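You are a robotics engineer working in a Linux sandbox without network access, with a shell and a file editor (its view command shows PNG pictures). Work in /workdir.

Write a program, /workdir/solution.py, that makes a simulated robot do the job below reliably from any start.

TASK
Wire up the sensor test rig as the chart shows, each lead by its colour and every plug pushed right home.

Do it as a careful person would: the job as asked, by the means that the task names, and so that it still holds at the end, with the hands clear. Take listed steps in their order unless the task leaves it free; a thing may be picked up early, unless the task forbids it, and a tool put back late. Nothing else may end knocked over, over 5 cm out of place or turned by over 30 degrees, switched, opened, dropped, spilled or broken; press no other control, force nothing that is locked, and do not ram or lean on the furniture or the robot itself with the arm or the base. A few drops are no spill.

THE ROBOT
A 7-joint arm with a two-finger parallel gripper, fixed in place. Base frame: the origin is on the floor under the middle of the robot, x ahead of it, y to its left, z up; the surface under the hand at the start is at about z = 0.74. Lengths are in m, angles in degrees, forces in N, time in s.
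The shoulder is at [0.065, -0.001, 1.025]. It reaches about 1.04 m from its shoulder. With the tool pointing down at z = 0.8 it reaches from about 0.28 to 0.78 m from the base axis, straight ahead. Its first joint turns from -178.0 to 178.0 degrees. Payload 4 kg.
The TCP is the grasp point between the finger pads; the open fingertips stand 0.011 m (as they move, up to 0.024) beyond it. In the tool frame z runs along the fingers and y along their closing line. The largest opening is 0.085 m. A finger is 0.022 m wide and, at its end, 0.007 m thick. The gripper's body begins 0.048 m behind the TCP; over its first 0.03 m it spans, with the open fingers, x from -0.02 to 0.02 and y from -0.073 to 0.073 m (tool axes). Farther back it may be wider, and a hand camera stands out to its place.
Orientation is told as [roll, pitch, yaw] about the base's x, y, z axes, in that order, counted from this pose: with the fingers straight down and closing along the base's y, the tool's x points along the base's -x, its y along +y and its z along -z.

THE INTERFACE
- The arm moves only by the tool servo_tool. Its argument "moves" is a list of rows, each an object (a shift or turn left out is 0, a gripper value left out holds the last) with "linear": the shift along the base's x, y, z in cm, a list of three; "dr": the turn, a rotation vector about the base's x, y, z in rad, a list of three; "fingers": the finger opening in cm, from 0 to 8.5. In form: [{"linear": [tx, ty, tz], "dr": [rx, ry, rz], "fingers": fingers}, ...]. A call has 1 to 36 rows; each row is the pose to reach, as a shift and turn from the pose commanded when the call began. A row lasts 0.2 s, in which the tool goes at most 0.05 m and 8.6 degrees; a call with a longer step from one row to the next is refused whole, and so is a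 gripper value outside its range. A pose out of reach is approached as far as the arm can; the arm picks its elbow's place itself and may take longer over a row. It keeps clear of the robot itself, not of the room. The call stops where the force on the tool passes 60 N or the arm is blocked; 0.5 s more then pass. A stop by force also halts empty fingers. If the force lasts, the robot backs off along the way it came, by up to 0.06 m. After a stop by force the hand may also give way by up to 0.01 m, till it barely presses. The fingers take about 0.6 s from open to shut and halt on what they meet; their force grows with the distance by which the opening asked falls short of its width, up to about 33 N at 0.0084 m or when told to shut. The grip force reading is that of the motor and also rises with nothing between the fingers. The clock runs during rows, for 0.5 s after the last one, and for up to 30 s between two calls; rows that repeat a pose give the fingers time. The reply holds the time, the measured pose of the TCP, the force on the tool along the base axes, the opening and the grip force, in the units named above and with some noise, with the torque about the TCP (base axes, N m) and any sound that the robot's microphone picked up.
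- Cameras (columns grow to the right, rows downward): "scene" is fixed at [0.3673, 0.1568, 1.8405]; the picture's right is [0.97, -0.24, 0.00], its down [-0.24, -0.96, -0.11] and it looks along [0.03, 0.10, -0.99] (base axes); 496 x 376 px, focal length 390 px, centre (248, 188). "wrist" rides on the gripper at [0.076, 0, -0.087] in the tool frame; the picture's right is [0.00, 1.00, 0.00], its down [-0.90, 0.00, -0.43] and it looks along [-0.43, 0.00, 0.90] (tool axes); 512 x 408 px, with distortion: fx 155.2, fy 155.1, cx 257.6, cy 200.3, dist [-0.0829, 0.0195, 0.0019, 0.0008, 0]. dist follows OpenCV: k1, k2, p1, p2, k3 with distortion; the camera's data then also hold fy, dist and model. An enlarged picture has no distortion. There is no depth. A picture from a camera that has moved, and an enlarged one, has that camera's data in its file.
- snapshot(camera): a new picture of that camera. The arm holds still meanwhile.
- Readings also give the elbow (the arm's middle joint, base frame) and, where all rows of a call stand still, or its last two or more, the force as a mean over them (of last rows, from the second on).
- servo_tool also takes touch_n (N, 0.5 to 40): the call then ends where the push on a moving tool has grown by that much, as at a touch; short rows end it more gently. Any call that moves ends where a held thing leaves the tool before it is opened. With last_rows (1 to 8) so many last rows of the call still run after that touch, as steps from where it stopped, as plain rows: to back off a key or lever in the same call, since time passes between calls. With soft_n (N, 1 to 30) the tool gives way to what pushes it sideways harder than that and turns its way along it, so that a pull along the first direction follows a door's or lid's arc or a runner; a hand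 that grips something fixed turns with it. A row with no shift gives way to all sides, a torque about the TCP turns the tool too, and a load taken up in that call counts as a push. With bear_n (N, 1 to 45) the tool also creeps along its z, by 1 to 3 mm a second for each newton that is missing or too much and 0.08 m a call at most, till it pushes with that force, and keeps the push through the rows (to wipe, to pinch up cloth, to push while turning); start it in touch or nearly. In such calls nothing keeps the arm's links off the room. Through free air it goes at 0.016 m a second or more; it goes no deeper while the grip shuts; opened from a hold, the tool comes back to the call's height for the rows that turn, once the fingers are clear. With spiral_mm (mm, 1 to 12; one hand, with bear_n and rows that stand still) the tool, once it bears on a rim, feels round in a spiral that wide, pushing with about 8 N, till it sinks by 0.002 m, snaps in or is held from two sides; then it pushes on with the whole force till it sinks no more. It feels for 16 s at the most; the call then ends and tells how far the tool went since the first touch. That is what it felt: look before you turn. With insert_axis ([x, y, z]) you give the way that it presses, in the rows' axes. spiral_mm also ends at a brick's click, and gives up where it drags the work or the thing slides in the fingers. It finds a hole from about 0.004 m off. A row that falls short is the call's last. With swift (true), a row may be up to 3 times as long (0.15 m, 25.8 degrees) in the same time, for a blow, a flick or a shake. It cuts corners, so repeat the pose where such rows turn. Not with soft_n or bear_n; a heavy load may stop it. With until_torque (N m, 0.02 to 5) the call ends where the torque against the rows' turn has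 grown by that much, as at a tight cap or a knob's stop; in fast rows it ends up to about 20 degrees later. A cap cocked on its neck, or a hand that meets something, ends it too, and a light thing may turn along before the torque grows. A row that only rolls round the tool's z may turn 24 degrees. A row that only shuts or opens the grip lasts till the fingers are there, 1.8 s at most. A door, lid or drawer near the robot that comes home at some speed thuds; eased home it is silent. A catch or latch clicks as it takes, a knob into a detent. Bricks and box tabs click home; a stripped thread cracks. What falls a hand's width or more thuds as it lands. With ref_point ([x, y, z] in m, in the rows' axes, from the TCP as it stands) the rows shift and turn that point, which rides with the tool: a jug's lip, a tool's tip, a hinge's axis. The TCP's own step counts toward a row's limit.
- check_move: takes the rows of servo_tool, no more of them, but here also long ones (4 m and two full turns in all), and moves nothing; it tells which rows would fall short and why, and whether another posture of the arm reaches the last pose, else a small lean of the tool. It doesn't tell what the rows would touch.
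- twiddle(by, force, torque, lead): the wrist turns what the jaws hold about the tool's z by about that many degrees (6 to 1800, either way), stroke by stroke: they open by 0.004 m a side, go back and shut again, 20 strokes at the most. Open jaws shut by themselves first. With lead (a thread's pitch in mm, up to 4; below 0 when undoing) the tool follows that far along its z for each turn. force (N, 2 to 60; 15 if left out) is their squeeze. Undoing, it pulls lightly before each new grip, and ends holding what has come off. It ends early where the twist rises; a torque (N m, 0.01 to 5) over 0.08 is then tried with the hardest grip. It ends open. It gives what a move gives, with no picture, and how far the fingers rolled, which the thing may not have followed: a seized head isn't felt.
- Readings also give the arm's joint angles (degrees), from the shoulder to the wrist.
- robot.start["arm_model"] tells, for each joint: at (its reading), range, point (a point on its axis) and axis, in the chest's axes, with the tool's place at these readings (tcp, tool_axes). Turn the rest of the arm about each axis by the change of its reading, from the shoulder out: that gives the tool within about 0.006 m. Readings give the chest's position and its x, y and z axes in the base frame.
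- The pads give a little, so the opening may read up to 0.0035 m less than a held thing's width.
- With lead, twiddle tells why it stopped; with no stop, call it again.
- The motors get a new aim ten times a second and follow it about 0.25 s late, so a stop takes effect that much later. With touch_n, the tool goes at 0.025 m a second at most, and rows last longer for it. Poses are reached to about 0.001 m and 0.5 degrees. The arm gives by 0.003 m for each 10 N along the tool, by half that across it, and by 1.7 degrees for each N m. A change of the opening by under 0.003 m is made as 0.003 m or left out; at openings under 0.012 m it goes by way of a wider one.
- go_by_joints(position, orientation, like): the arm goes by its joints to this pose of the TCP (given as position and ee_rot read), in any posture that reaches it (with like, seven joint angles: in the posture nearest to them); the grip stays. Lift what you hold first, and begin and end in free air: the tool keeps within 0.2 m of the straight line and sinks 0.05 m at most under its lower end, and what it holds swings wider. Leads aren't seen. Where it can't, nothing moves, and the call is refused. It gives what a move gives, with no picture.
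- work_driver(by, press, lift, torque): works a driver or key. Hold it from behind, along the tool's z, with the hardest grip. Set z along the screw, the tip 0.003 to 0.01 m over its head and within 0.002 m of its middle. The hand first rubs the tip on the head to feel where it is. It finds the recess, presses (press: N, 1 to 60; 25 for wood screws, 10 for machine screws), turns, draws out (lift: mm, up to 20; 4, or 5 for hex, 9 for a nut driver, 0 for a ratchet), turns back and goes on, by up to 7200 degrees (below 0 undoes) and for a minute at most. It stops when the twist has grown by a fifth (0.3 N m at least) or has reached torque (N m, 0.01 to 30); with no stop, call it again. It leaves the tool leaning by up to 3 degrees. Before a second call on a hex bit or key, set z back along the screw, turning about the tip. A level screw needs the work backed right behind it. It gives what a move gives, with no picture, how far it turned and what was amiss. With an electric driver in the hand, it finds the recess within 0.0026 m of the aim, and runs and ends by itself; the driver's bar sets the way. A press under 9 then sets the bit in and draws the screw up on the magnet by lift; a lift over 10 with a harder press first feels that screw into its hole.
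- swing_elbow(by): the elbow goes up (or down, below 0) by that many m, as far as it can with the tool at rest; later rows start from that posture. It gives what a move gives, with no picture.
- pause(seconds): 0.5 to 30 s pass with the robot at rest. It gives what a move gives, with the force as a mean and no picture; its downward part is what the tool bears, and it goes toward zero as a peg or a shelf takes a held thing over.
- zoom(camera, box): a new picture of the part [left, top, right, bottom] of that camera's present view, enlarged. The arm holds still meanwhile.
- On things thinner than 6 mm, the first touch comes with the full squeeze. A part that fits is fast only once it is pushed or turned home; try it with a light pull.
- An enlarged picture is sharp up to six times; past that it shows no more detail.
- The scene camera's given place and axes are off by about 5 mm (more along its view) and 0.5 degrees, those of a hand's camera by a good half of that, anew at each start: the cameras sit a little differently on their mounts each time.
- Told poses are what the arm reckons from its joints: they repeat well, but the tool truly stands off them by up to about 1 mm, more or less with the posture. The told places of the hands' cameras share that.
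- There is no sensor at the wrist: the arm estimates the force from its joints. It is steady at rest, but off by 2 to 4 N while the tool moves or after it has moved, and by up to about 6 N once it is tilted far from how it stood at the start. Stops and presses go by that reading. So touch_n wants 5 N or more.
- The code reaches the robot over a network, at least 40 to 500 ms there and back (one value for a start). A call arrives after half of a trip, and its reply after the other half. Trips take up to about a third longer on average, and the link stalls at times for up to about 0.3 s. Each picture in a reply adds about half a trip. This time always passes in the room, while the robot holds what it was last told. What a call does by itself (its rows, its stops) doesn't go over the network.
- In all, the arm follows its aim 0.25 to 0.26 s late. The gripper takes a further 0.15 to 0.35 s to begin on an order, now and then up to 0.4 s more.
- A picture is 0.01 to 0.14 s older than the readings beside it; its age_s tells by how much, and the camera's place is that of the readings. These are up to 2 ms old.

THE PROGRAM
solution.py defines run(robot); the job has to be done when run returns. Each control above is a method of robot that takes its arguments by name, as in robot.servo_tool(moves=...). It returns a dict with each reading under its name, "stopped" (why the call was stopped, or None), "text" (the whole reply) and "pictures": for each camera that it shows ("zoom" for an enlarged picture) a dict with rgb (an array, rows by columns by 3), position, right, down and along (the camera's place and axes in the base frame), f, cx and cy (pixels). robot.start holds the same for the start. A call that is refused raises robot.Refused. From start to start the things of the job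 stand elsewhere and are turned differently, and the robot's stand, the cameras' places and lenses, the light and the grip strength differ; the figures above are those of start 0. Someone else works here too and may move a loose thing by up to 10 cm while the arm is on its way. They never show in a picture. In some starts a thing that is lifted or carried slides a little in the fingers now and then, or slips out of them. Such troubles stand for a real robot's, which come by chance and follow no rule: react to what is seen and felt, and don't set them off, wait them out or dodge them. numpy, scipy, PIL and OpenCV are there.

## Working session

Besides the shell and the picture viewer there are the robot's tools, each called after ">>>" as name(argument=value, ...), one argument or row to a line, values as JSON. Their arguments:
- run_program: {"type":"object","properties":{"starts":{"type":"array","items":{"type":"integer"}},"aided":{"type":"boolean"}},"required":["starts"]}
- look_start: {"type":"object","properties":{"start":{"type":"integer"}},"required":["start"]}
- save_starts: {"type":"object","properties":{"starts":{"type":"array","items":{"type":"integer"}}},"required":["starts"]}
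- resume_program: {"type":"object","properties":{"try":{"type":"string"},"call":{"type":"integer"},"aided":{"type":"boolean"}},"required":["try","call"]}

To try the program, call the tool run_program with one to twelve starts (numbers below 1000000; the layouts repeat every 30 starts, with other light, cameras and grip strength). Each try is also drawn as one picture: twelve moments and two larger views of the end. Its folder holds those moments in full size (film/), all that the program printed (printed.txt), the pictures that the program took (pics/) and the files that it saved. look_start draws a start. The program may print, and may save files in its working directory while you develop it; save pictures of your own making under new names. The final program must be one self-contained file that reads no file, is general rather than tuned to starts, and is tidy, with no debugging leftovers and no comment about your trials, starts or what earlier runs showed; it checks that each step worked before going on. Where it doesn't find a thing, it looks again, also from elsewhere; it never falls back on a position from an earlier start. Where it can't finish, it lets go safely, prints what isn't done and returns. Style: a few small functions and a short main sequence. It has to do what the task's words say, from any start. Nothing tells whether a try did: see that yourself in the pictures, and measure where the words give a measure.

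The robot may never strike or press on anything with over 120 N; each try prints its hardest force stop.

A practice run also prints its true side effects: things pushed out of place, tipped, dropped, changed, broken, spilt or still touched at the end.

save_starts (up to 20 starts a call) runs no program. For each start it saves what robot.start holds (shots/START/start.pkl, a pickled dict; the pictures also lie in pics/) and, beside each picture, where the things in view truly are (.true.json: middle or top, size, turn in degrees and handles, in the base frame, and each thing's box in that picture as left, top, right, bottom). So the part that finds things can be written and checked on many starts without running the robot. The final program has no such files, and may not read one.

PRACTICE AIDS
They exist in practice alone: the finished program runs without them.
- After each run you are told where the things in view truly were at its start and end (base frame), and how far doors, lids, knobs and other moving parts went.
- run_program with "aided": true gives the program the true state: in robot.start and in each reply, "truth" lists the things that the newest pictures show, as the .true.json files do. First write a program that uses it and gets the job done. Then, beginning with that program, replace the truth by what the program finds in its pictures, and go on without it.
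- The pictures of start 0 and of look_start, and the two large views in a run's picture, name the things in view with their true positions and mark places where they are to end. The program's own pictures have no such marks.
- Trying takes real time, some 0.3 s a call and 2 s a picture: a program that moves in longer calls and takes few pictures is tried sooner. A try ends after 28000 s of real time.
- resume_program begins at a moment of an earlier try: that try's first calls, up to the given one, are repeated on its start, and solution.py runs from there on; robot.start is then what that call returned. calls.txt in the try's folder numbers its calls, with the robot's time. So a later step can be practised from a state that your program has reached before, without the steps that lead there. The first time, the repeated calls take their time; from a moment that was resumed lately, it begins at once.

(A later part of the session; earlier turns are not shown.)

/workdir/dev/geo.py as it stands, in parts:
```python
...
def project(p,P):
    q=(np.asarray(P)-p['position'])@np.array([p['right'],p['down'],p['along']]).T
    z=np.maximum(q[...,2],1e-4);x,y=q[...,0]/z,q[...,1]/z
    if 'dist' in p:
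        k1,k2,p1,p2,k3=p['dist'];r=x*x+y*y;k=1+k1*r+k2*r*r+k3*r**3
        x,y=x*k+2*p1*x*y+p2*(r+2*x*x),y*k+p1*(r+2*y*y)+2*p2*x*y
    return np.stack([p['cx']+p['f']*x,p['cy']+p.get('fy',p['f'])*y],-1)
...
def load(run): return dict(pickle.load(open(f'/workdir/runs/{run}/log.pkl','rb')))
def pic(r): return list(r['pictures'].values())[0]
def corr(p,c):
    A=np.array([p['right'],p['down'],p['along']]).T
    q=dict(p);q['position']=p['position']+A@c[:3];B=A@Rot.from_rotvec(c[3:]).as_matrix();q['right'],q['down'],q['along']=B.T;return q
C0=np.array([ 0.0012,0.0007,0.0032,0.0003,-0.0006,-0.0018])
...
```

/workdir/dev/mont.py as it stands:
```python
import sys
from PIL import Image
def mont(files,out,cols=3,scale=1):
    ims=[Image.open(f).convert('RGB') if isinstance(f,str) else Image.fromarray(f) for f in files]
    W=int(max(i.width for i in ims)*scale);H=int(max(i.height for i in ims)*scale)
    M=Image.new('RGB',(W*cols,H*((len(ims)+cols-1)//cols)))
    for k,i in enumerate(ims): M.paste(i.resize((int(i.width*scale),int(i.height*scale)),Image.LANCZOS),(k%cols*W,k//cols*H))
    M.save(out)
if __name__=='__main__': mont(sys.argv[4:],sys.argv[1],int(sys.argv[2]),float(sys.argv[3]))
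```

View /tmp/a.png

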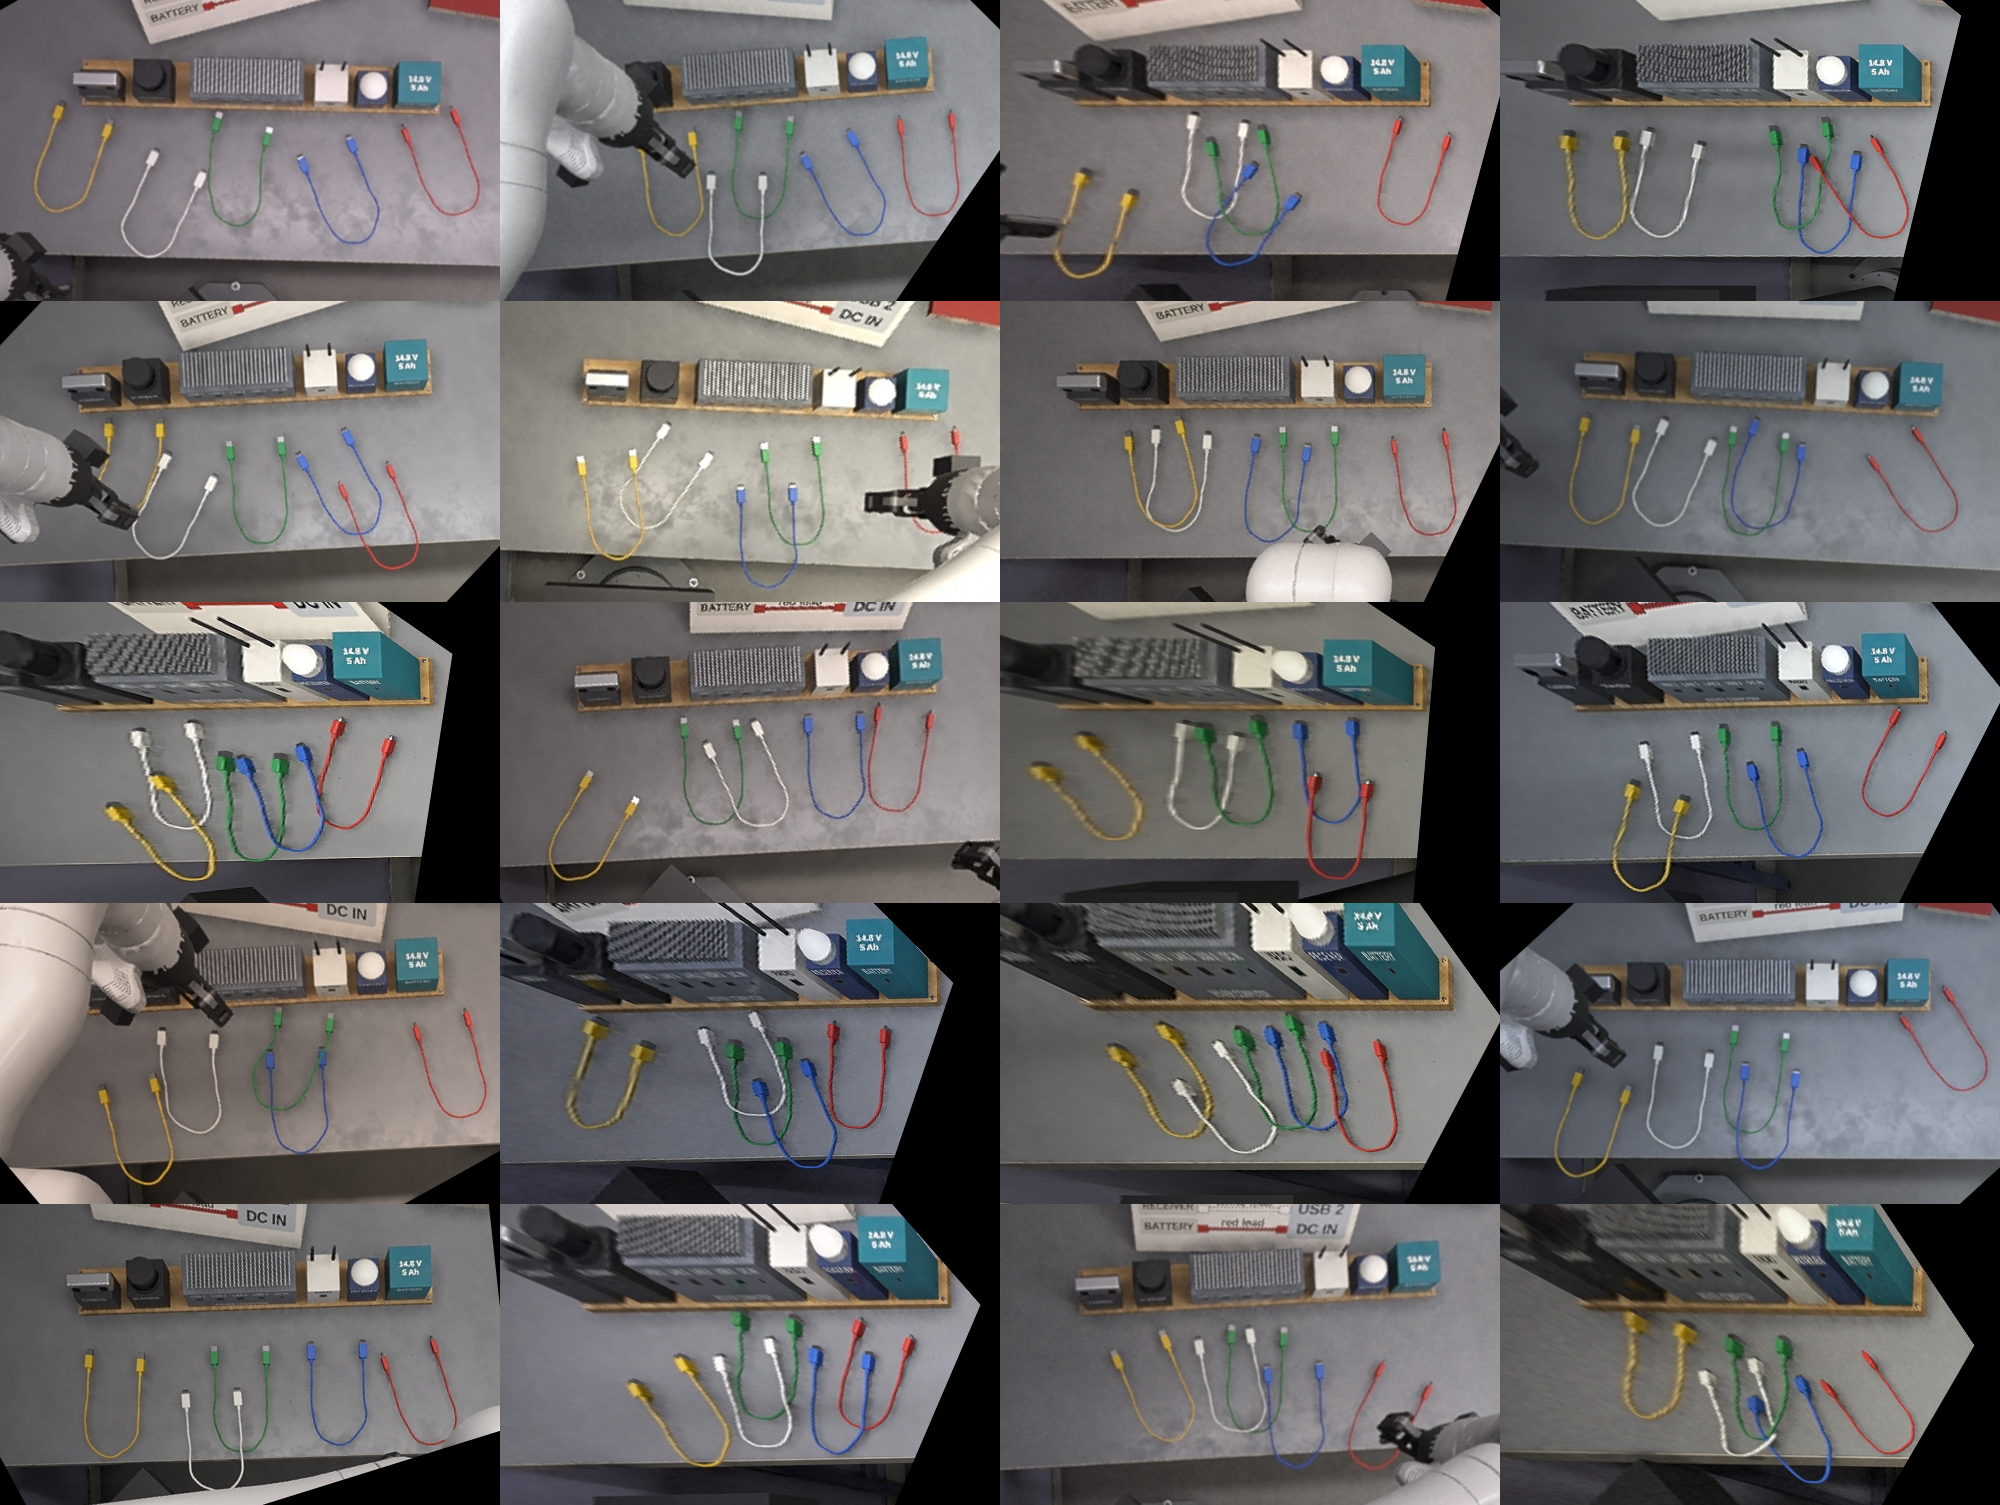

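```bash
df -h /workdir /tmp | cat; cd /workdir/dev; cat > t6.py <<'E'
from geo import *
from mont import mont
L=load('004_start0');ims=[]
CAMR=np.array([[0,1,0],[-.902,0,-.4316],[-.4316,0,.902]]).T
for k,w in [('f8.5',.0851),('f3.0',.0299),('f1.6',.0161),('c0',.0851),('yel0',.0851)]:
    p=dict(pic(L[k]));p['position']=np.array([.076,0,-.087]);p['right'],p['down'],p['along']=CAMR.T
    p=corr(p,C0)
    tip=0.024-0.0571+np.sqrt(0.0571**2-(w/2-.005)**2)
    for sg in (-1,1):
        y=sg*w/2
        segs=[[(.011,y,tip),(-.011,y,tip)],[(-.011,y,tip),(-.011,y,tip-.0375)],[(.011,y,tip),(.011,y+sg*.0075,tip)],[(.011,y,tip),(.011,y,tip-.0375)],[(.011,y+sg*.0075,tip),(.011,y+sg*.0075,tip-.0375)],[(.011,y,tip-.0375),(.011,y+sg*.0075,tip-.0375)]]
        uv=project(p,np.array(segs));c=project(p,[0,y,tip-.012])
        M=np.array([[3,0,250-3*c[0]],[0,3,250-3*c[1]]])
        im=cv2.warpAffine((255*(p['rgb']/255)**.6).astype(np.uint8),M+[[0,0,1],[0,0,1]],(500,500),flags=cv2.INTER_CUBIC)
        for a,b in uv@M[:,:2].T+M[:,2]: cv2.line(im,tuple(a.astype(int)),tuple(b.astype(int)),(255,0,0))
        ims.append(im)
mont(ims[:8],'/tmp/a.png',4)
E
python3 t6.py
```

```text
Filesystem      Size  Used Avail Use% Mounted on
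/dev/vda        252G  1.5G   80G   2% /
/dev/vda        252G  1.5G   80G   2% /
```

View /tmp/a.png

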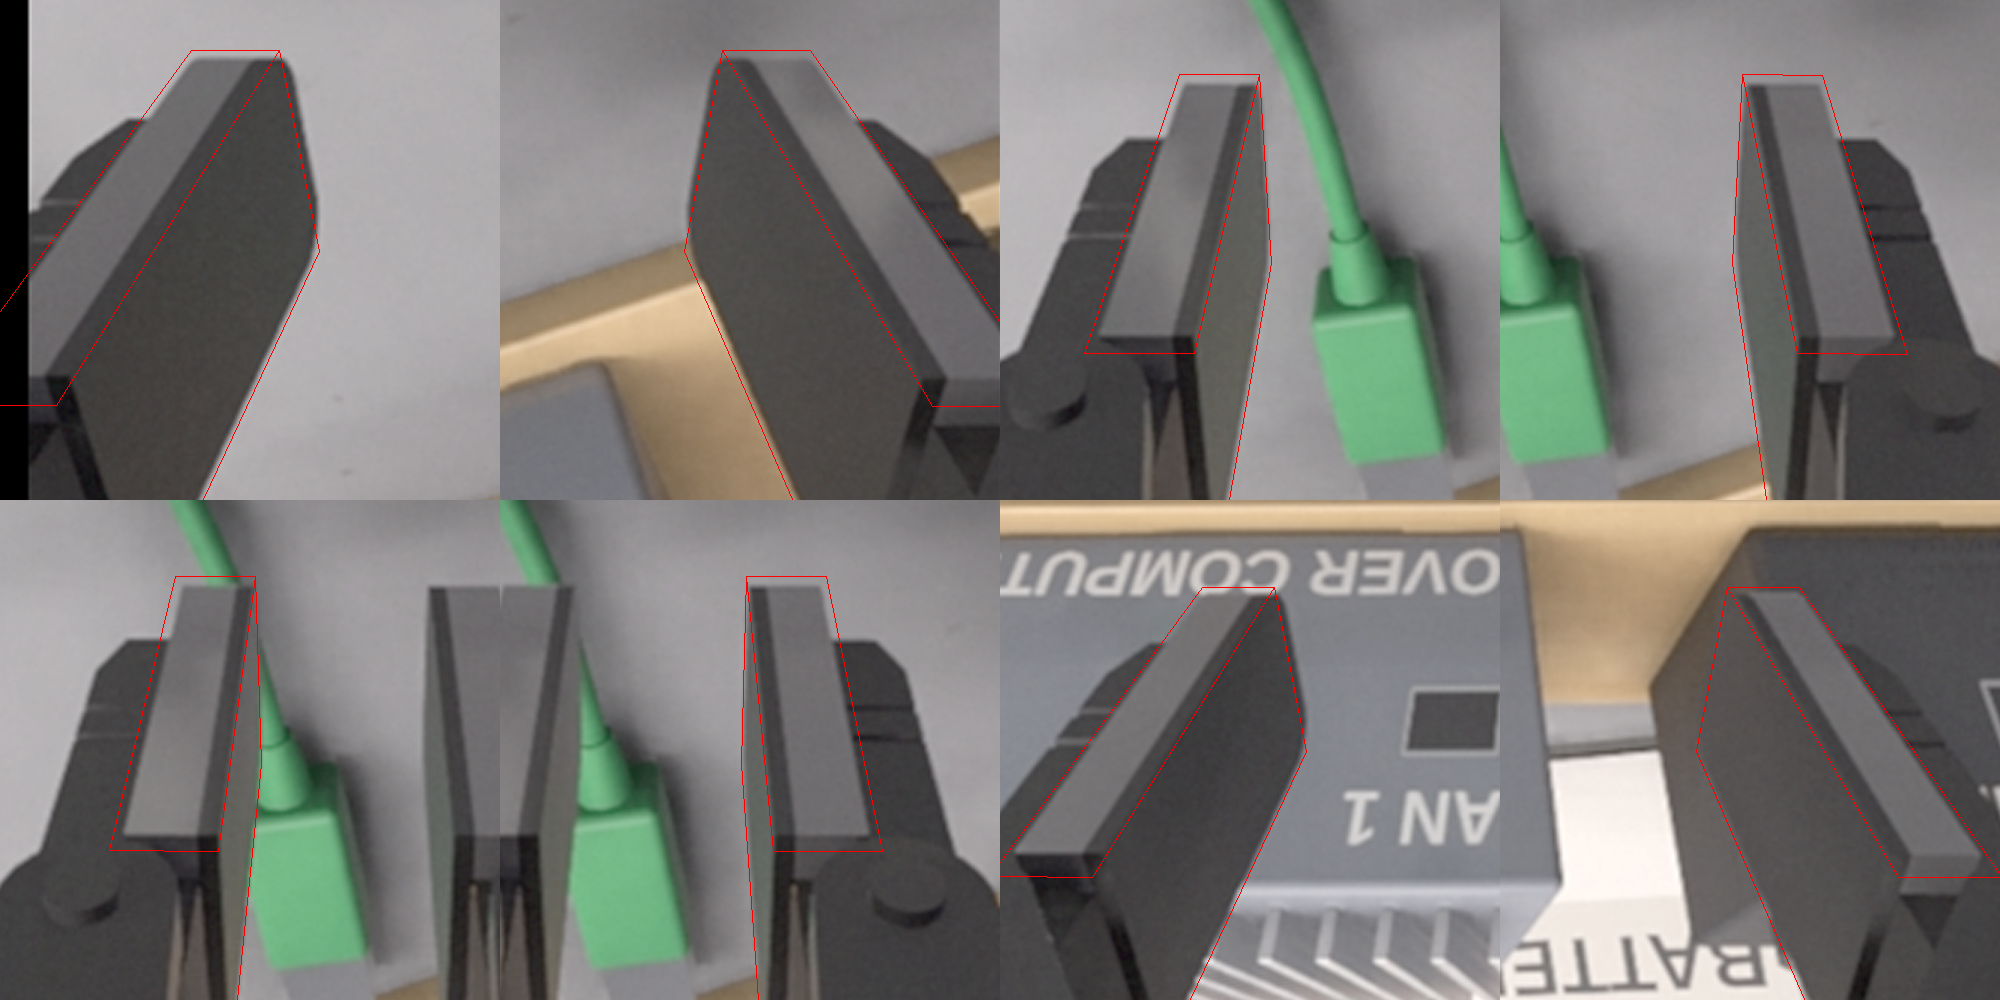

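```bash
cd /workdir/dev; cat > p1_core.py <<'E'
"""Wire up the sensor test rig: five leads, ten plugs, each found by eye and pushed home."""
from collections import namedtuple

import cv2
import numpy as np
from scipy.optimize import least_squares
from scipy.spatial.transform import Rotation

# Frames. Rig: origin on the bench under socket LAN 2, x into the fronts, y to the left, z up.
# Plug: origin in the middle of the shoulder between body and nose, x along the nose, z up.
Kind = namedtuple("Kind", "length width height nose nose_width nose_height hole")
USB = Kind(0.028, 0.0155, 0.0085, 0.009, 0.012, 0.0045, (0.0132, 0.0056))
LAN = Kind(0.026, 0.014, 0.012, 0.013, 0.0117, 0.008, (0.0129, 0.0092))
JACK = Kind(0.027, 0.011, 0.011, 0.010, 0.0055, 0.0055, (0.0065, 0.0065))

# The chart: each lead's kind of plug and its two sockets, the left one first.
CHART = {
    "blue": (USB, "CAMERA", "USB 1"),
    "yellow": (LAN, "SCANNER", "LAN 1"),
    "green": (LAN, "LAN 2", "RADIO"),
    "white": (USB, "USB 2", "RECEIVER"),
    "red": (JACK, "DC IN", "BATTERY"),
}
SOCKET_Y = {"CAMERA": 0.28, "SCANNER": 0.18, "USB 1": 0.08, "LAN 1": 0.04, "LAN 2": 0.0,
            "USB 2": -0.04, "DC IN": -0.08, "RADIO": -0.16, "RECEIVER": -0.238, "BATTERY": -0.325}
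SOCKET_Z = 0.042
COLOUR_AT = {socket: colour for colour, (_, *sockets) in CHART.items() for socket in sockets}
BENCH_Z = 0.74

FINGERS_DOWN = np.diag([-1.0, 1.0, -1.0])
UP = np.array([0.0, 0.0, 1.0])
TIP = 0.024  # the nearly shut fingertips beyond the TCP
PAD = 0.011  # half a finger's width


class Trouble(Exception):
    """A step did not work out."""


# ---------------------------------------------------------------- geometry

def turn(yaw=0.0, pitch=0.0, roll=0.0):
    """Rotation by yaw about z, with x raised by pitch and rolled about itself (degrees)."""
    return Rotation.from_euler("ZYX", [yaw, -pitch, roll], degrees=True).as_matrix()


def wrap(angle):
    return (angle + 180) % 360 - 180


def ramp(value, low, high):
    return np.clip((value - low) / (high - low), 0, 1)


class Pose:
    def __init__(self, p=(0, 0, 0), R=np.eye(3)):
        self.p, self.R = np.array(p, float), R

    def at(self, points):
        return np.asarray(points) @ self.R.T + self.p

    def local(self, points):
        return (np.asarray(points) - self.p) @ self.R

    def __mul__(self, other):
        return Pose(self.at(other.p), self.R @ other.R)

    def __add__(self, shift):
        return Pose(self.p + shift, self.R)

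    def inverse(self):
        return Pose(self.local((0, 0, 0)), self.R.T)

    @property
    def yaw(self):
        return np.degrees(np.arctan2(-self.R[0, 1], self.R[1, 1]))


def hand_pose(p, yaw=0.0, pitch=0.0):
    """The tool pointing down, its camera behind it, its fingers swung forward by pitch."""
    return Pose(p, turn(yaw, pitch) @ FINGERS_DOWN)


def maximise(score, spread, rounds=9, count=700):
    """The offsets from zero that a batch score likes best, and their score (cross-entropy search)."""
    random = np.random.default_rng(0)
    spread = np.asarray(spread, float)
    tries = random.uniform(-1, 1, (4 * count, len(spread)))
    for _ in range(rounds):
        values = score(tries * spread)
        order = np.argsort(-values)[:count // 16]
        elite, top = tries[order], values[order[0]]
        noise = random.normal(size=(count, len(elite))) @ (elite - elite.mean(0)) / len(elite) ** 0.5
        tries = np.vstack([elite, np.clip(elite[random.integers(len(elite) // 3, size=count)] + 0.7 * noise, -1.2, 1.2)])
    return elite[0] * spread, top


class View:
    """A picture and its camera, whose axes are right, down and along."""

    def __init__(self, picture, mount_error=Pose()):
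        self.picture, self.rgb = picture, np.asarray(picture["rgb"])
        axes = np.column_stack([picture[name] for name in ("right", "down", "along")])
        self.camera = Pose(picture["position"], axes) * mount_error

    def project(self, points):
        q, lens = self.camera.local(points), self.picture
        depth = np.maximum(q[..., 2], 1e-3)
        x, y = q[..., 0] / depth, q[..., 1] / depth
        if "dist" in lens:
            k1, k2, p1, p2, k3 = lens["dist"]
            r = x * x + y * y
            k = 1 + r * (k1 + r * (k2 + r * k3))
            x, y = x * k + 2 * p1 * x * y + p2 * (r + 2 * x * x), y * k + 2 * p2 * x * y + p1 * (r + 2 * y * y)
        return np.stack([lens["cx"] + lens["f"] * x, lens["cy"] + lens.get("fy", lens["f"]) * y], -1)

    def sample(self, points, image=None):
        """The picture, or an image made from it, at a two-dimensional array of points."""
        pixels = np.clip(self.project(points) - 0.5, -9, 9999).astype(np.float32)
        return cv2.remap(self.rgb if image is None else image, pixels, None, cv2.INTER_LINEAR)


def grid(xs, ys, zs):
    """Points on a plane: one of the three is a single number."""
    return np.stack(np.meshgrid(xs, ys, zs, indexing="ij"), -1).squeeze()


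def brightness(rgb, blur=1.0):
    return cv2.GaussianBlur(np.log(rgb.min(-1).astype(np.float32) + 12), (0, 0), blur)


def tints(rgb, grey):
    """Log red and blue against green, and log brightness, all relative to the bench's grey."""
    c = np.log((rgb.astype(np.float32) + 6) / (grey + 6))
    return c[..., 0] - c[..., 1], c[..., 2] - c[..., 1], c.mean(-1)


def bench_grey(rgb):
    pixels = rgb.reshape(-1, 3)
    pixels = pixels[pixels.min(1) > 20]
    return np.median(pixels, 0).astype(np.float32) if len(pixels) else np.full(3, 128, np.float32)


# ---------------------------------------------------------------- the arm

class Joints:
    """The arm's kinematics, to choose a posture: the last joint's stop lies amid the work."""

    def __init__(self, start):
        model, chest = start["arm_model"], np.array(start["chest position"])
        self.zero, self.limits = np.array(model["at"]), np.array(model["range"])
        self.points, self.axes = np.array(model["point"]) + chest, np.array(model["axis"])
        self.tool = Pose(model["tcp"] + chest, np.array(model["tool_axes"]).T)

    def forward(self, angles):
        link, axes, points = Pose(), [], []
        turns = Rotation.from_rotvec(self.axes * np.radians(angles - self.zero)[:, None]).as_matrix()
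        for axis, point, R in zip(self.axes, self.points, turns):
            axes.append(link.R @ axis)
            points.append(link.at(point))
            link = link * Pose(point - R @ point, R)
        tool = link * self.tool
        return tool, np.vstack([np.cross(axes, tool.p - points).T, np.transpose(axes)])

    def solve(self, goal, swing):
        """Joint angles for a pose with joint 3 at swing, joint 7 counted from 0 to 360; or None."""
        bearing = np.degrees(np.arctan2(goal.p[1], goal.p[0]))
        angles = np.array([bearing + 0.6 * swing, 45, swing, 90, 0, 45, 180 + wrap(goal.yaw - bearing)])
        free = [0, 1, 3, 4, 5, 6]
        for _ in range(25):
            tool, jacobian = self.forward(angles)
            error = np.r_[goal.p - tool.p, Rotation.from_matrix(goal.R @ tool.R.T).as_rotvec()]
            if np.abs(error).max() < 1e-3:
                inside = (angles > self.limits[:, 0] + 3) & (angles < self.limits[:, 1] - 3)
                return angles if inside[:6].all() and angles[3] > 14 else None
            J = jacobian[:, free]
            step = np.linalg.solve(J.T @ J + 1e-4 * np.eye(6), J.T @ error)
            angles[free] += np.degrees(step / max(1, np.abs(step).max() / 0.4))
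        return None

    def strain(self, goal, side):
        """The elbow swing that a pose needs with joint 7 on this side (1 or -1) of its stop."""
        for swing in range(0, 76, 15):
            angles = self.solve(goal, -side * swing)
            if angles is None and swing == 0:
                break
            if angles is not None and 8 < side * (180 - angles[6]) < 340:
                return swing
        return np.inf


class Arm:
    CAMERA = Pose((0.076, 0, -0.087), np.array([[0, -0.902, -0.4316], [1, 0, 0], [0, -0.4316, 0.902]]))

    def __init__(self, robot):
        self.robot, self.state, self.joints = robot, robot.start, Joints(robot.start)
        self.lens = robot.start["pictures"]["wrist"]
        self.mount_error = Pose()

    @property
    def pose(self):
        R = Rotation.from_euler("xyz", self.state["ee_rot"], degrees=True).as_matrix()
        return Pose(self.state["position"], R @ FINGERS_DOWN)

    @property
    def force(self):
        return np.array(self.state["contact_force"])

    @property
    def width(self):
        return self.state["grip_width"]

    @property
    def side(self):
        return 1 if self.state["joint angles"][6] > 0 else -1

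    def rows(self, rows, **options):
        self.state = self.robot.servo_tool(moves=rows, **options)
        return self.state["stopped"]

    def shift(self, by, step=0.002, **options):
        count = int(np.clip(np.linalg.norm(by) / step + 0.5, 1, 36))
        return self.rows([{"linear": list(100 * np.asarray(by) * (k + 1) / count)} for k in range(count)], **options)

    def move(self, *goals, fingers=None, step=0.04, **options):
        """Go straight from pose to pose. Returns why the arm stopped, if it did."""
        start = here = self.pose
        rows = []
        for goal in goals:
            spin = Rotation.from_matrix(goal.R @ here.R.T).as_rotvec()
            count = int(max(np.linalg.norm(goal.p - here.p) / step, np.linalg.norm(spin) / 0.13)) + 1
            for part in np.arange(1, count + 1) / count:
                dr = Rotation.from_rotvec(part * spin) * Rotation.from_matrix(here.R @ start.R.T)
                rows.append({"linear": list(100 * (here.p + part * (goal.p - here.p) - start.p)), "dr": list(dr.as_rotvec())})
            here = goal
        if len(rows) > 36 and len(goals) > 1:
            return self.move(goals[0], fingers=fingers, step=step) or self.move(*goals[1:], step=step, **options)
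        if len(rows) > 36:
            return self.move(*goals, fingers=fingers, step=1.3 * step, **options)
        if fingers is not None:
            rows[0]["fingers"] = 100 * fingers
        return self.rows(rows, **options)

    def grip(self, width):
        self.rows([{"fingers": 100 * width}] * 2)

    def best_side(self, *poses):
        """The side of joint 7's stop from which all poses are reached best, and the strain there."""
        strains = {side: max(self.joints.strain(pose, side) for pose in poses) for side in (1, -1)}
        side = min(strains, key=lambda s: strains[s] - (20 if s == self.side else 0))
        return side, strains[side]

    def unwind(self, side, place):
        """Take up an easy posture at a place in free air, unless the present one will do."""
        if side == self.side and abs(self.state["joint angles"][2]) < 40:
            return
        yaw = np.degrees(np.arctan2(place[1], place[0])) - 25 * side
        like = self.joints.solve(hand_pose(place, yaw), 0)
        self.move(Pose(place, self.pose.R))
        self.state = self.robot.go_by_joints(position=list(place), orientation=[0, 0, yaw], like=list(wrap(like)))

    def look(self, points=None):
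        """A picture from the hand: the whole view, or enlarged so that it just holds the points."""
        if points is None:
            return View(self.robot.snapshot(camera="wrist")["pictures"]["wrist"], self.mount_error)
        view = View(self.lens)
        view.camera = self.pose * self.CAMERA * self.mount_error
        size = np.array(view.rgb.shape[1::-1])
        pixels = np.clip(view.project(np.reshape(points, (-1, 3))), 0, size)
        half = size / 2 * np.clip(np.max(np.ptp(pixels, axis=0) / size), 1 / 6, 0.9)
        middle = np.clip((pixels.min(0) + pixels.max(0)) / 2, half, size - half)
        box = [float(v) for v in np.r_[middle - half, middle + half]]
        return View(self.robot.zoom(camera="wrist", box=box)["pictures"]["zoom"], self.mount_error)


E
cat > p2_rig.py <<'E'
# ---------------------------------------------------------------- finding the rig

def match_rig(views, middle, reach, yaws, cell):
    """Slide the rig's coloured parts over plan views. Returns the best pose and how well it fits."""
    steps = np.arange(-reach - 0.45, reach + 0.45, cell)
    maps = dict.fromkeys(("wood", "teal", "white", "dark"), 0)
    for view in views:
        low, top = (view.sample(grid(middle[0] + steps, middle[1] + steps, BENCH_Z + z)) for z in (0.009, 0.068))
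        core = slice(len(steps) // 4, -len(steps) // 4)
        grey = bench_grey(low[core, core])
        red, blue, _ = tints(low, grey)
        wood = ramp(red, 0.03, 0.2) * ramp(red, 0.7, 0.5) * ramp(-blue, 0.08, 0.35)
        red, blue, light = tints(top, grey)
        tops = {"teal": ramp(-red, 0.25, 0.5) * ramp(abs(blue), 0.35, 0.2),
                "white": ramp(light, 0.15, 0.4), "dark": ramp(-light, 0.3, 0.6) * top.any(-1)}
        maps["wood"] = np.maximum(maps["wood"], cv2.GaussianBlur(wood, (0, 0), 0.8))
        for name, image in tops.items():
            maps[name] = np.maximum(maps[name], cv2.blur(image, (int(0.05 / cell) | 1,) * 2))
    marks = [("teal", 0.037, -0.325, 6), ("teal", -0.05, -0.325, -2), ("teal", 0.125, -0.325, -2),
             ("teal", 0.037, -0.41, -2), ("white", 0.035, -0.16, 2), ("white", 0.03, -0.238, 2), ("dark", 0.035, 0.18, 2)]
    marks += [("wood", x, y, weight) for y in np.linspace(-0.35, 0.31, 14) for x, weight in ((-0.004, 0.7), (-0.025, -0.5))]
    border, best = int(0.45 / cell), (Pose(), 0)
    size = len(steps) - 2 * border
    for yaw in yaws:
        total, R = np.zeros((size, size), np.float32), turn(yaw)
        for name, x, y, weight in marks:
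            i, j = np.round(R[:2, :2] @ (x, y) / cell).astype(int) + border
            total += weight * maps[name][i:i + size, j:j + size]
        i, j = np.unravel_index(total.argmax(), total.shape)
        if total[i, j] > best[1]:
            best = Pose((middle[0] + steps[i + border], middle[1] + steps[j + border], BENCH_Z), R), total[i, j]
    return best


def socket_pose(rig, name):
    return rig * Pose((0, SOCKET_Y[name], SOCKET_Z))


def find_socket(view, socket, kind, reach):
    """Where a dark hole with a light rim shows in the plane of the front near a socket, or None."""
    cell = 0.00012
    ring = np.arange(-70, 71) * cell
    y, z = np.meshgrid(ring, ring, indexing="ij")
    out_y, out_z = abs(y) - kind.hole[0] / 2, abs(z) - kind.hole[1] / 2
    out = np.hypot(y, z) - kind.hole[0] / 2 if kind is JACK else np.maximum(out_y, out_z)
    rim, inner = np.exp(-((out - 0.0004) / 0.0004) ** 2), np.exp(-((out + 0.0005) / 0.0004) ** 2)
    steps = np.arange(-70 - int(reach / cell), 71 + int(reach / cell)) * cell
    front = view.sample(socket.at(grid(0, steps, steps)), brightness(view.rgb, 0.6))
    sides = []
    for part in ((out_y > out_z) & (y > 0), (out_y > out_z) & (y < 0), (out_y <= out_z) & (z > 0), (out_y <= out_z) & (z < 0)):
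        kernel = rim * part / (rim * part).sum() - inner * part / (inner * part).sum()
        sides.append(cv2.matchTemplate(front, kernel.astype(np.float32), cv2.TM_CCORR))
    sides = np.sort(sides, axis=0)
    score = (sides[0] + 2 * sides[1] + sides[2]) / 4
    i, j = np.unravel_index(score.argmax(), score.shape)
    return socket.at((0, steps[70 + i], steps[70 + j])) if score[i, j] > 0.12 else None


def fit_rig(rig, views, reach):
    """The rig's pose from the sockets that front views show, and the names of those that agree."""
    sights = []
    for view, names in views:
        for name in names:
            point = find_socket(view, socket_pose(rig, name), CHART[COLOUR_AT[name]][0], reach)
            if point is not None:
                sights.append((name, view.camera.p, (point - view.camera.p) / np.linalg.norm(point - view.camera.p)))
    if len(sights) < 4:
        return rig, set()

    def misses(change):
        moved = rig * Pose(change[:3] / 1000, turn(change[3]))
        return 1000 * np.ravel([np.cross(socket_pose(moved, name).p - eye, ray) for name, eye, ray in sights])

    fit = least_squares(misses, np.zeros(4), loss="soft_l1", f_scale=0.3)
    off = np.linalg.norm(fit.fun.reshape(-1, 3), axis=1)
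    return rig * Pose(fit.x[:3] / 1000, turn(fit.x[3])), {sight[0] for sight, miss in zip(sights, off) if miss < 1.5}


def rest_place(rig):
    return rig.at((-0.14, 0, 0.21))


def travel(arm, rig, goal, then=(), fingers=None):
    """Bring the empty hand to a pose from above, in a posture that also serves the poses after it."""
    side, strain = arm.best_side(goal, *then)
    if np.isinf(strain):
        raise Trouble("out of the arm's reach")

    def raised(pose):
        return pose + UP * max(0, rig.p[2] + 0.15 - pose.p[2])

    if raised(arm.pose).p[2] > arm.pose.p[2] + 0.01:
        arm.move(raised(arm.pose))
    arm.unwind(side, rest_place(rig))
    arm.move(raised(goal), goal, fingers=fingers)
    if np.linalg.norm(arm.pose.p - goal.p) > 0.01:
        raise Trouble("the arm fell short of its goal")


def within_reach(arm, pose):
    """The pose, drawn in toward the robot as far as needed."""
    for _ in range(12):
        if arm.best_side(pose)[1] <= 45:
            break
        pose = pose + np.r_[-0.02 * pose.p[:2] / np.linalg.norm(pose.p[:2]), 0]
    return pose


def front_view(arm, rig, names):
    """Look at the sockets of these names, which lie close enough to show between the open fingers."""
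    ys = [SOCKET_Y[name] for name in names]
    travel(arm, rig, within_reach(arm, rig * hand_pose((-0.05, np.mean(ys), 0.125), pitch=12)), fingers=0.085)
    return arm.look(rig.at(grid(0, [min(ys) - 0.025, max(ys) + 0.025], [0.02, 0.065])))


E
cat > hooks.py <<'E'


import pickle
LOG = []
def keep(name, **data):
    LOG.append((name, data))
def dump():
    pickle.dump(LOG, open('log.pkl', 'wb'))
def vd(view):
    return dict(view.picture)
E
cat > collect.py <<'E'
def run(robot):
    arm = Arm(robot)
    try:
        rig, fit = match_rig([View(robot.start['pictures']['scene'])], (0.45, 0), 0.6, np.arange(-120, 120, 1.5), 0.004)
        print('scene', rig.p, rig.yaw, fit)
        travel(arm, rig, rig * hand_pose((-0.14, 0, 0.24), pitch=10), fingers=0.085)
        v = arm.look(); keep('over', pic=vd(v))
        rig, fit = match_rig([v], rig.p, 0.06, rig.yaw + np.arange(-7, 7, 0.4), 0.002)
        print('wrist', rig.p, rig.yaw, fit); keep('rig0', p=rig.p, R=rig.R)
        v = arm.look(arm.pose.at(grid([-.015, .015], [-.055, .055], 0.011))); keep('fingers', pic=vd(v), state=arm.state)
        views = []
        for names in (['CAMERA', 'SCANNER'], ['USB 1', 'LAN 1', 'LAN 2', 'USB 2', 'DC IN'], ['RADIO', 'RECEIVER', 'BATTERY']):
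            v = front_view(arm, rig, names); views.append((v, names)); keep('front', pic=vd(v), names=names, state=arm.state)
            print(arm.state['joint angles'])
        for reach in (0.012, 0.003):
            rig, ok = fit_rig(rig, views, reach); print('fit', rig.p, rig.yaw, len(ok))
        keep('rig', p=rig.p, R=rig.R)
        truth = {}
        for y in (-0.28, 0, 0.28):
            travel(arm, rig, within_reach(arm, rig * hand_pose((-0.065, y, 0.215), pitch=-4)))
            v = arm.look(rig.at(grid([-0.31, 0.02], [y - .2, y + .2], 0))); r = robot.pause(seconds=0.5)
            keep('plan', pic=vd(v), y=y, truth=r['truth']); print(arm.state['joint angles'])
            truth.update({(t['name'], tuple(np.round(t['centre'], 2))): t for t in r['truth'] if 'plug' in t['name']})
        for t in sorted(truth.values(), key=lambda t: -rig.local(t['centre'])[1])[::2]:
            goal = hand_pose(np.array(t['centre']) + [0, 0, 0.05], t['yaw'] + 90, 15)
            if rig.local(goal.p)[0] > -0.06: goal = goal + UP * 0.03
            goal = goal + turn(goal.yaw) @ [-0.005, 0.002, 0]
            try: travel(arm, rig, goal, fingers=0.026)
            except Trouble as e: print(t, e); continue
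            v = arm.look(np.array(t['centre']) + grid([-.035, .035], [-.035, .035], 0)); keep('hover', pic=vd(v), plug=t, state=arm.state)
            print(t['name'], arm.state['joint angles'], arm.force)
    finally:
        dump()
E
cat p1_core.py p2_rig.py hooks.py collect.py > ../solution.py
```

```text
(no output)
```

>>> run_program(
  starts=[0,5],
  aided=true,
)

```text
start 0: the program ran to its end; ended at 132 s after 45 calls; force stops 0; side effects: none; picture: runs/007_start0/film.png
truly, at the start (base frame, m): blue lead middle [0.509, 0.111, 0.743]; blue plug middle [0.502, 0.235, 0.744], turned -21.0 degrees; blue plug middle [0.598, 0.197, 0.744], turned -21.0 degrees; yellow lead middle [0.141, 0.551, 0.743]; yellow plug middle [0.222, 0.648, 0.746], turned -64.0 degrees; yellow plug middle [0.267, 0.554, 0.746], turned -64.0 degrees; green lead middle [0.37, 0.298, 0.743]; green plug middle [0.434, 0.414, 0.746], turned -60.0 degrees; green plug middle [0.486, 0.324, 0.746], turned -60.0 degrees; white lead middle [0.207, 0.362, 0.743]; white plug middle [0.292, 0.452, 0.744], turned -68.0 degrees; white plug middle [0.331, 0.356, 0.744], turned -68.0 degrees; red lead middle [0.694, 0.014, 0.743]; red plug middle [0.691, 0.138, 0.745], turned -23.0 degrees; red plug middle [0.786, 0.098, 0.745], turned -23.0 degrees
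truly, at the end (base frame, m): blue lead middle [0.509, 0.111, 0.743]; blue plug middle [0.502, 0.235, 0.744], turned -21.0 degrees; blue plug middle [0.598, 0.197, 0.744], turned -21.0 degrees; yellow lead middle [0.141, 0.551, 0.743]; yellow plug middle [0.222, 0.648, 0.746], turned -64.0 degrees; yellow plug middle [0.267, 0.554, 0.746], turned -64.0 degrees; green lead middle [0.37, 0.298, 0.743]; green plug middle [0.434, 0.414, 0.746], turned -60.0 degrees; green plug middle [0.486, 0.324, 0.746], turned -60.0 degrees; white lead middle [0.207, 0.362, 0.743]; white plug middle [0.292, 0.452, 0.744], turned -68.0 degrees; white plug middle [0.331, 0.356, 0.744], turned -68.0 degrees; red lead middle [0.694, 0.014, 0.743]; red plug middle [0.691, 0.138, 0.745], turned -23.0 degrees; red plug middle [0.786, 0.098, 0.745], turned -23.0 degrees; red log book middle [1.022, 0.293, 0.749], turned -53.0 degrees
scene [0.516 0.398 0.74 ] 45.00000000000001 12.757028
wrist [0.498 0.396 0.74 ] 44.40000000000001 13.629867
[62.7, 39.3, -8.4, 87.1, 14.7, 43.7, 145.8]
[25.0, 37.5, -25.8, 95.3, 24.2, 40.4, 162.8]
[17.6, 41.6, 3.8, 81.5, -11.1, 46.8, -143.8]
fit [0.50019067 0.3925825  0.7407529 ] 44.96054882931877 10
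fit [0.50022909 0.39262661 0.74067156] 44.945904456223175 10
[18.4, 48.8, 9.4, 48.1, -5.0, 86.9, -146.5]
[47.0, 36.3, 10.5, 72.4, -6.0, 75.8, -171.6]
[63.3, 44.4, -13.3, 58.1, 7.5, 81.7, 150.4]
yellow plug [82.0, 54.1, -0.2, 63.4, 15.6, 55.0, 115.8] [ 0.8 -0.4  0.7]
white plug [72.8, 39.2, 4.3, 105.5, 18.6, 26.3, 116.3] [ 0.6 -0.8  1.3]
green plug [49.0, 38.6, -3.3, 98.2, 15.3, 29.8, 145.9] [ 0.8 -0.3  2.8]
blue plug [15.7, 39.1, -7.6, 107.2, -14.8, 24.7, -119.5] [-0.3 -0.3  1.7]
red plug [3.7, 52.1, -3.9, 68.9, -12.9, 52.7, -111.5] [ 0.2 -1.6  1.5]

start 5: the program ran to its end; ended at 123 s after 43 calls; force stops 0; side effects: none; picture: runs/007_start5/film.png
truly, at the start (base frame, m): blue lead middle [0.252, -0.232, 0.743]; blue plug middle [0.361, -0.171, 0.744], turned -86.0 degrees; blue plug middle [0.368, -0.275, 0.744], turned -85.0 degrees; yellow lead middle [0.297, 0.078, 0.744]; yellow plug middle [0.402, 0.149, 0.746], turned -79.0 degrees; yellow plug middle [0.42, 0.047, 0.746], turned -82.0 degrees; green lead middle [0.341, -0.286, 0.743]; green plug middle [0.445, -0.215, 0.746], turned -80.0 degrees; green plug middle [0.463, -0.318, 0.746], turned -80.0 degrees; white lead middle [0.358, 0.007, 0.743]; white plug middle [0.481, -0.009, 0.744], turned -122.0 degrees; white plug middle [0.426, -0.097, 0.744], turned -122.0 degrees; red lead middle [0.377, -0.56, 0.743]; red plug middle [0.481, -0.491, 0.745], turned -81.0 degrees; red plug middle [0.497, -0.594, 0.745], turned -81.0 degrees
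truly, at the end (base frame, m): blue lead middle [0.252, -0.232, 0.743]; blue plug middle [0.361, -0.171, 0.744], turned -86.0 degrees; blue plug middle [0.368, -0.275, 0.744], turned -85.0 degrees; yellow lead middle [0.297, 0.078, 0.744]; yellow plug middle [0.402, 0.149, 0.746], turned -79.0 degrees; yellow plug middle [0.42, 0.047, 0.746], turned -82.0 degrees; green lead middle [0.341, -0.286, 0.743]; green plug middle [0.445, -0.215, 0.746], turned -80.0 degrees; green plug middle [0.463, -0.318, 0.746], turned -80.0 degrees; white lead middle [0.358, 0.007, 0.743]; white plug middle [0.481, -0.009, 0.744], turned -122.0 degrees; white plug middle [0.426, -0.097, 0.744], turned -122.0 degrees; red lead middle [0.377, -0.56, 0.743]; red plug middle [0.481, -0.491, 0.745], turned -81.0 degrees; red plug middle [0.497, -0.594, 0.745], turned -81.0 degrees; red log book middle [0.83, -0.615, 0.749], turned -98.0 degrees
scene [ 0.544 -0.15   0.74 ] -0.0 10.523254
wrist [ 0.528 -0.176  0.74 ] 0.2000000000000064 15.043339
[-2.6, 23.6, -14.8, 118.3, 17.7, 28.2, 155.1]
[-27.5, 26.2, -1.0, 112.0, -9.7, 31.4, -145.4]
[-50.7, 42.5, -1.8, 79.7, -9.9, 50.7, -124.3]
fit [ 0.53407293 -0.1736168   0.73553415] 0.06908180196557205 10
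fit [ 0.53407883 -0.17361339  0.73545432] 0.07129143270032469 10
[-44.2, 48.2, 6.3, 50.1, -1.8, 84.5, -131.3]
[-20.2, 25.9, 2.9, 91.2, 0.3, 66.6, -157.4]
[-0.2, 25.1, -20.1, 94.8, 7.8, 65.5, 158.1]
yellow plug [29.5, 28.0, 3.1, 134.9, 45.5, 3.6, 119.0] [-1.8 -0.3  0.2]
white plug [2.6, 28.1, -3.8, 122.4, 31.7, 20.5, 113.2] [ 0.3 -0.1 -0.8]
blue plug [-52.2, 29.4, -16.8, 136.6, -27.1, 4.4, -111.0] [-0.7  0.2  1.6]
blue plug [-58.8, 33.5, -9.4, 122.2, -24.9, 17.8, -100.5] [0.  1.  1.4]
red plug [-56.3, 52.4, -0.1, 67.8, -16.5, 54.4, -105.7] [1.7 0.5 1.4]
```

```bash
cd /workdir; cat runs/007*/printed.txt | cut -c1-300;  python3 dev/mont.py /tmp/a.png 5 .8 $(ls runs/007_start5/pics/*.png | tail -n +2)
```

```text
scene [0.516 0.398 0.74 ] 45.00000000000001 12.757028
wrist [0.498 0.396 0.74 ] 44.40000000000001 13.629867
[62.7, 39.3, -8.4, 87.1, 14.7, 43.7, 145.8]
[25.0, 37.5, -25.8, 95.3, 24.2, 40.4, 162.8]
[17.6, 41.6, 3.8, 81.5, -11.1, 46.8, -143.8]
fit [0.50019067 0.3925825  0.7407529 ] 44.96054882931877 10
fit [0.50022909 0.39262661 0.74067156] 44.945904456223175 10
[18.4, 48.8, 9.4, 48.1, -5.0, 86.9, -146.5]
[47.0, 36.3, 10.5, 72.4, -6.0, 75.8, -171.6]
[63.3, 44.4, -13.3, 58.1, 7.5, 81.7, 150.4]
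yellow plug [82.0, 54.1, -0.2, 63.4, 15.6, 55.0, 115.8] [ 0.8 -0.4  0.7]
white plug [72.8, 39.2, 4.3, 105.5, 18.6, 26.3, 116.3] [ 0.6 -0.8  1.3]
green plug [49.0, 38.6, -3.3, 98.2, 15.3, 29.8, 145.9] [ 0.8 -0.3  2.8]
blue plug [15.7, 39.1, -7.6, 107.2, -14.8, 24.7, -119.5] [-0.3 -0.3  1.7]
red plug [3.7, 52.1, -3.9, 68.9, -12.9, 52.7, -111.5] [ 0.2 -1.6  1.5]
scene [ 0.544 -0.15   0.74 ] -0.0 10.523254
wrist [ 0.528 -0.176  0.74 ] 0.2000000000000064 15.043339
[-2.6, 23.6, -14.8, 118.3, 17.7, 28.2, 155.1]
[-27.5, 26.2, -1.0, 112.0, -9.7, 31.4, -145.4]
[-50.7, 42.5, -1.8, 79.7, -9.9, 50.7, -124.3]
fit [ 0.53407293 -0.1736168   0.73553415] 0.06908180196557205 10
fit [ 0.53407883 -0.17361339  0.73545432] 0.07129143270032469 10
[-44.2, 48.2, 6.3, 50.1, -1.8, 84.5, -131.3]
[-20.2, 25.9, 2.9, 91.2, 0.3, 66.6, -157.4]
[-0.2, 25.1, -20.1, 94.8, 7.8, 65.5, 158.1]
yellow plug [29.5, 28.0, 3.1, 134.9, 45.5, 3.6, 119.0] [-1.8 -0.3  0.2]
white plug [2.6, 28.1, -3.8, 122.4, 31.7, 20.5, 113.2] [ 0.3 -0.1 -0.8]
blue plug [-52.2, 29.4, -16.8, 136.6, -27.1, 4.4, -111.0] [-0.7  0.2  1.6]
blue plug [-58.8, 33.5, -9.4, 122.2, -24.9, 17.8, -100.5] [0.  1.  1.4]
red plug [-56.3, 52.4, -0.1, 67.8, -16.5, 54.4, -105.7] [1.7 0.5 1.4]
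```

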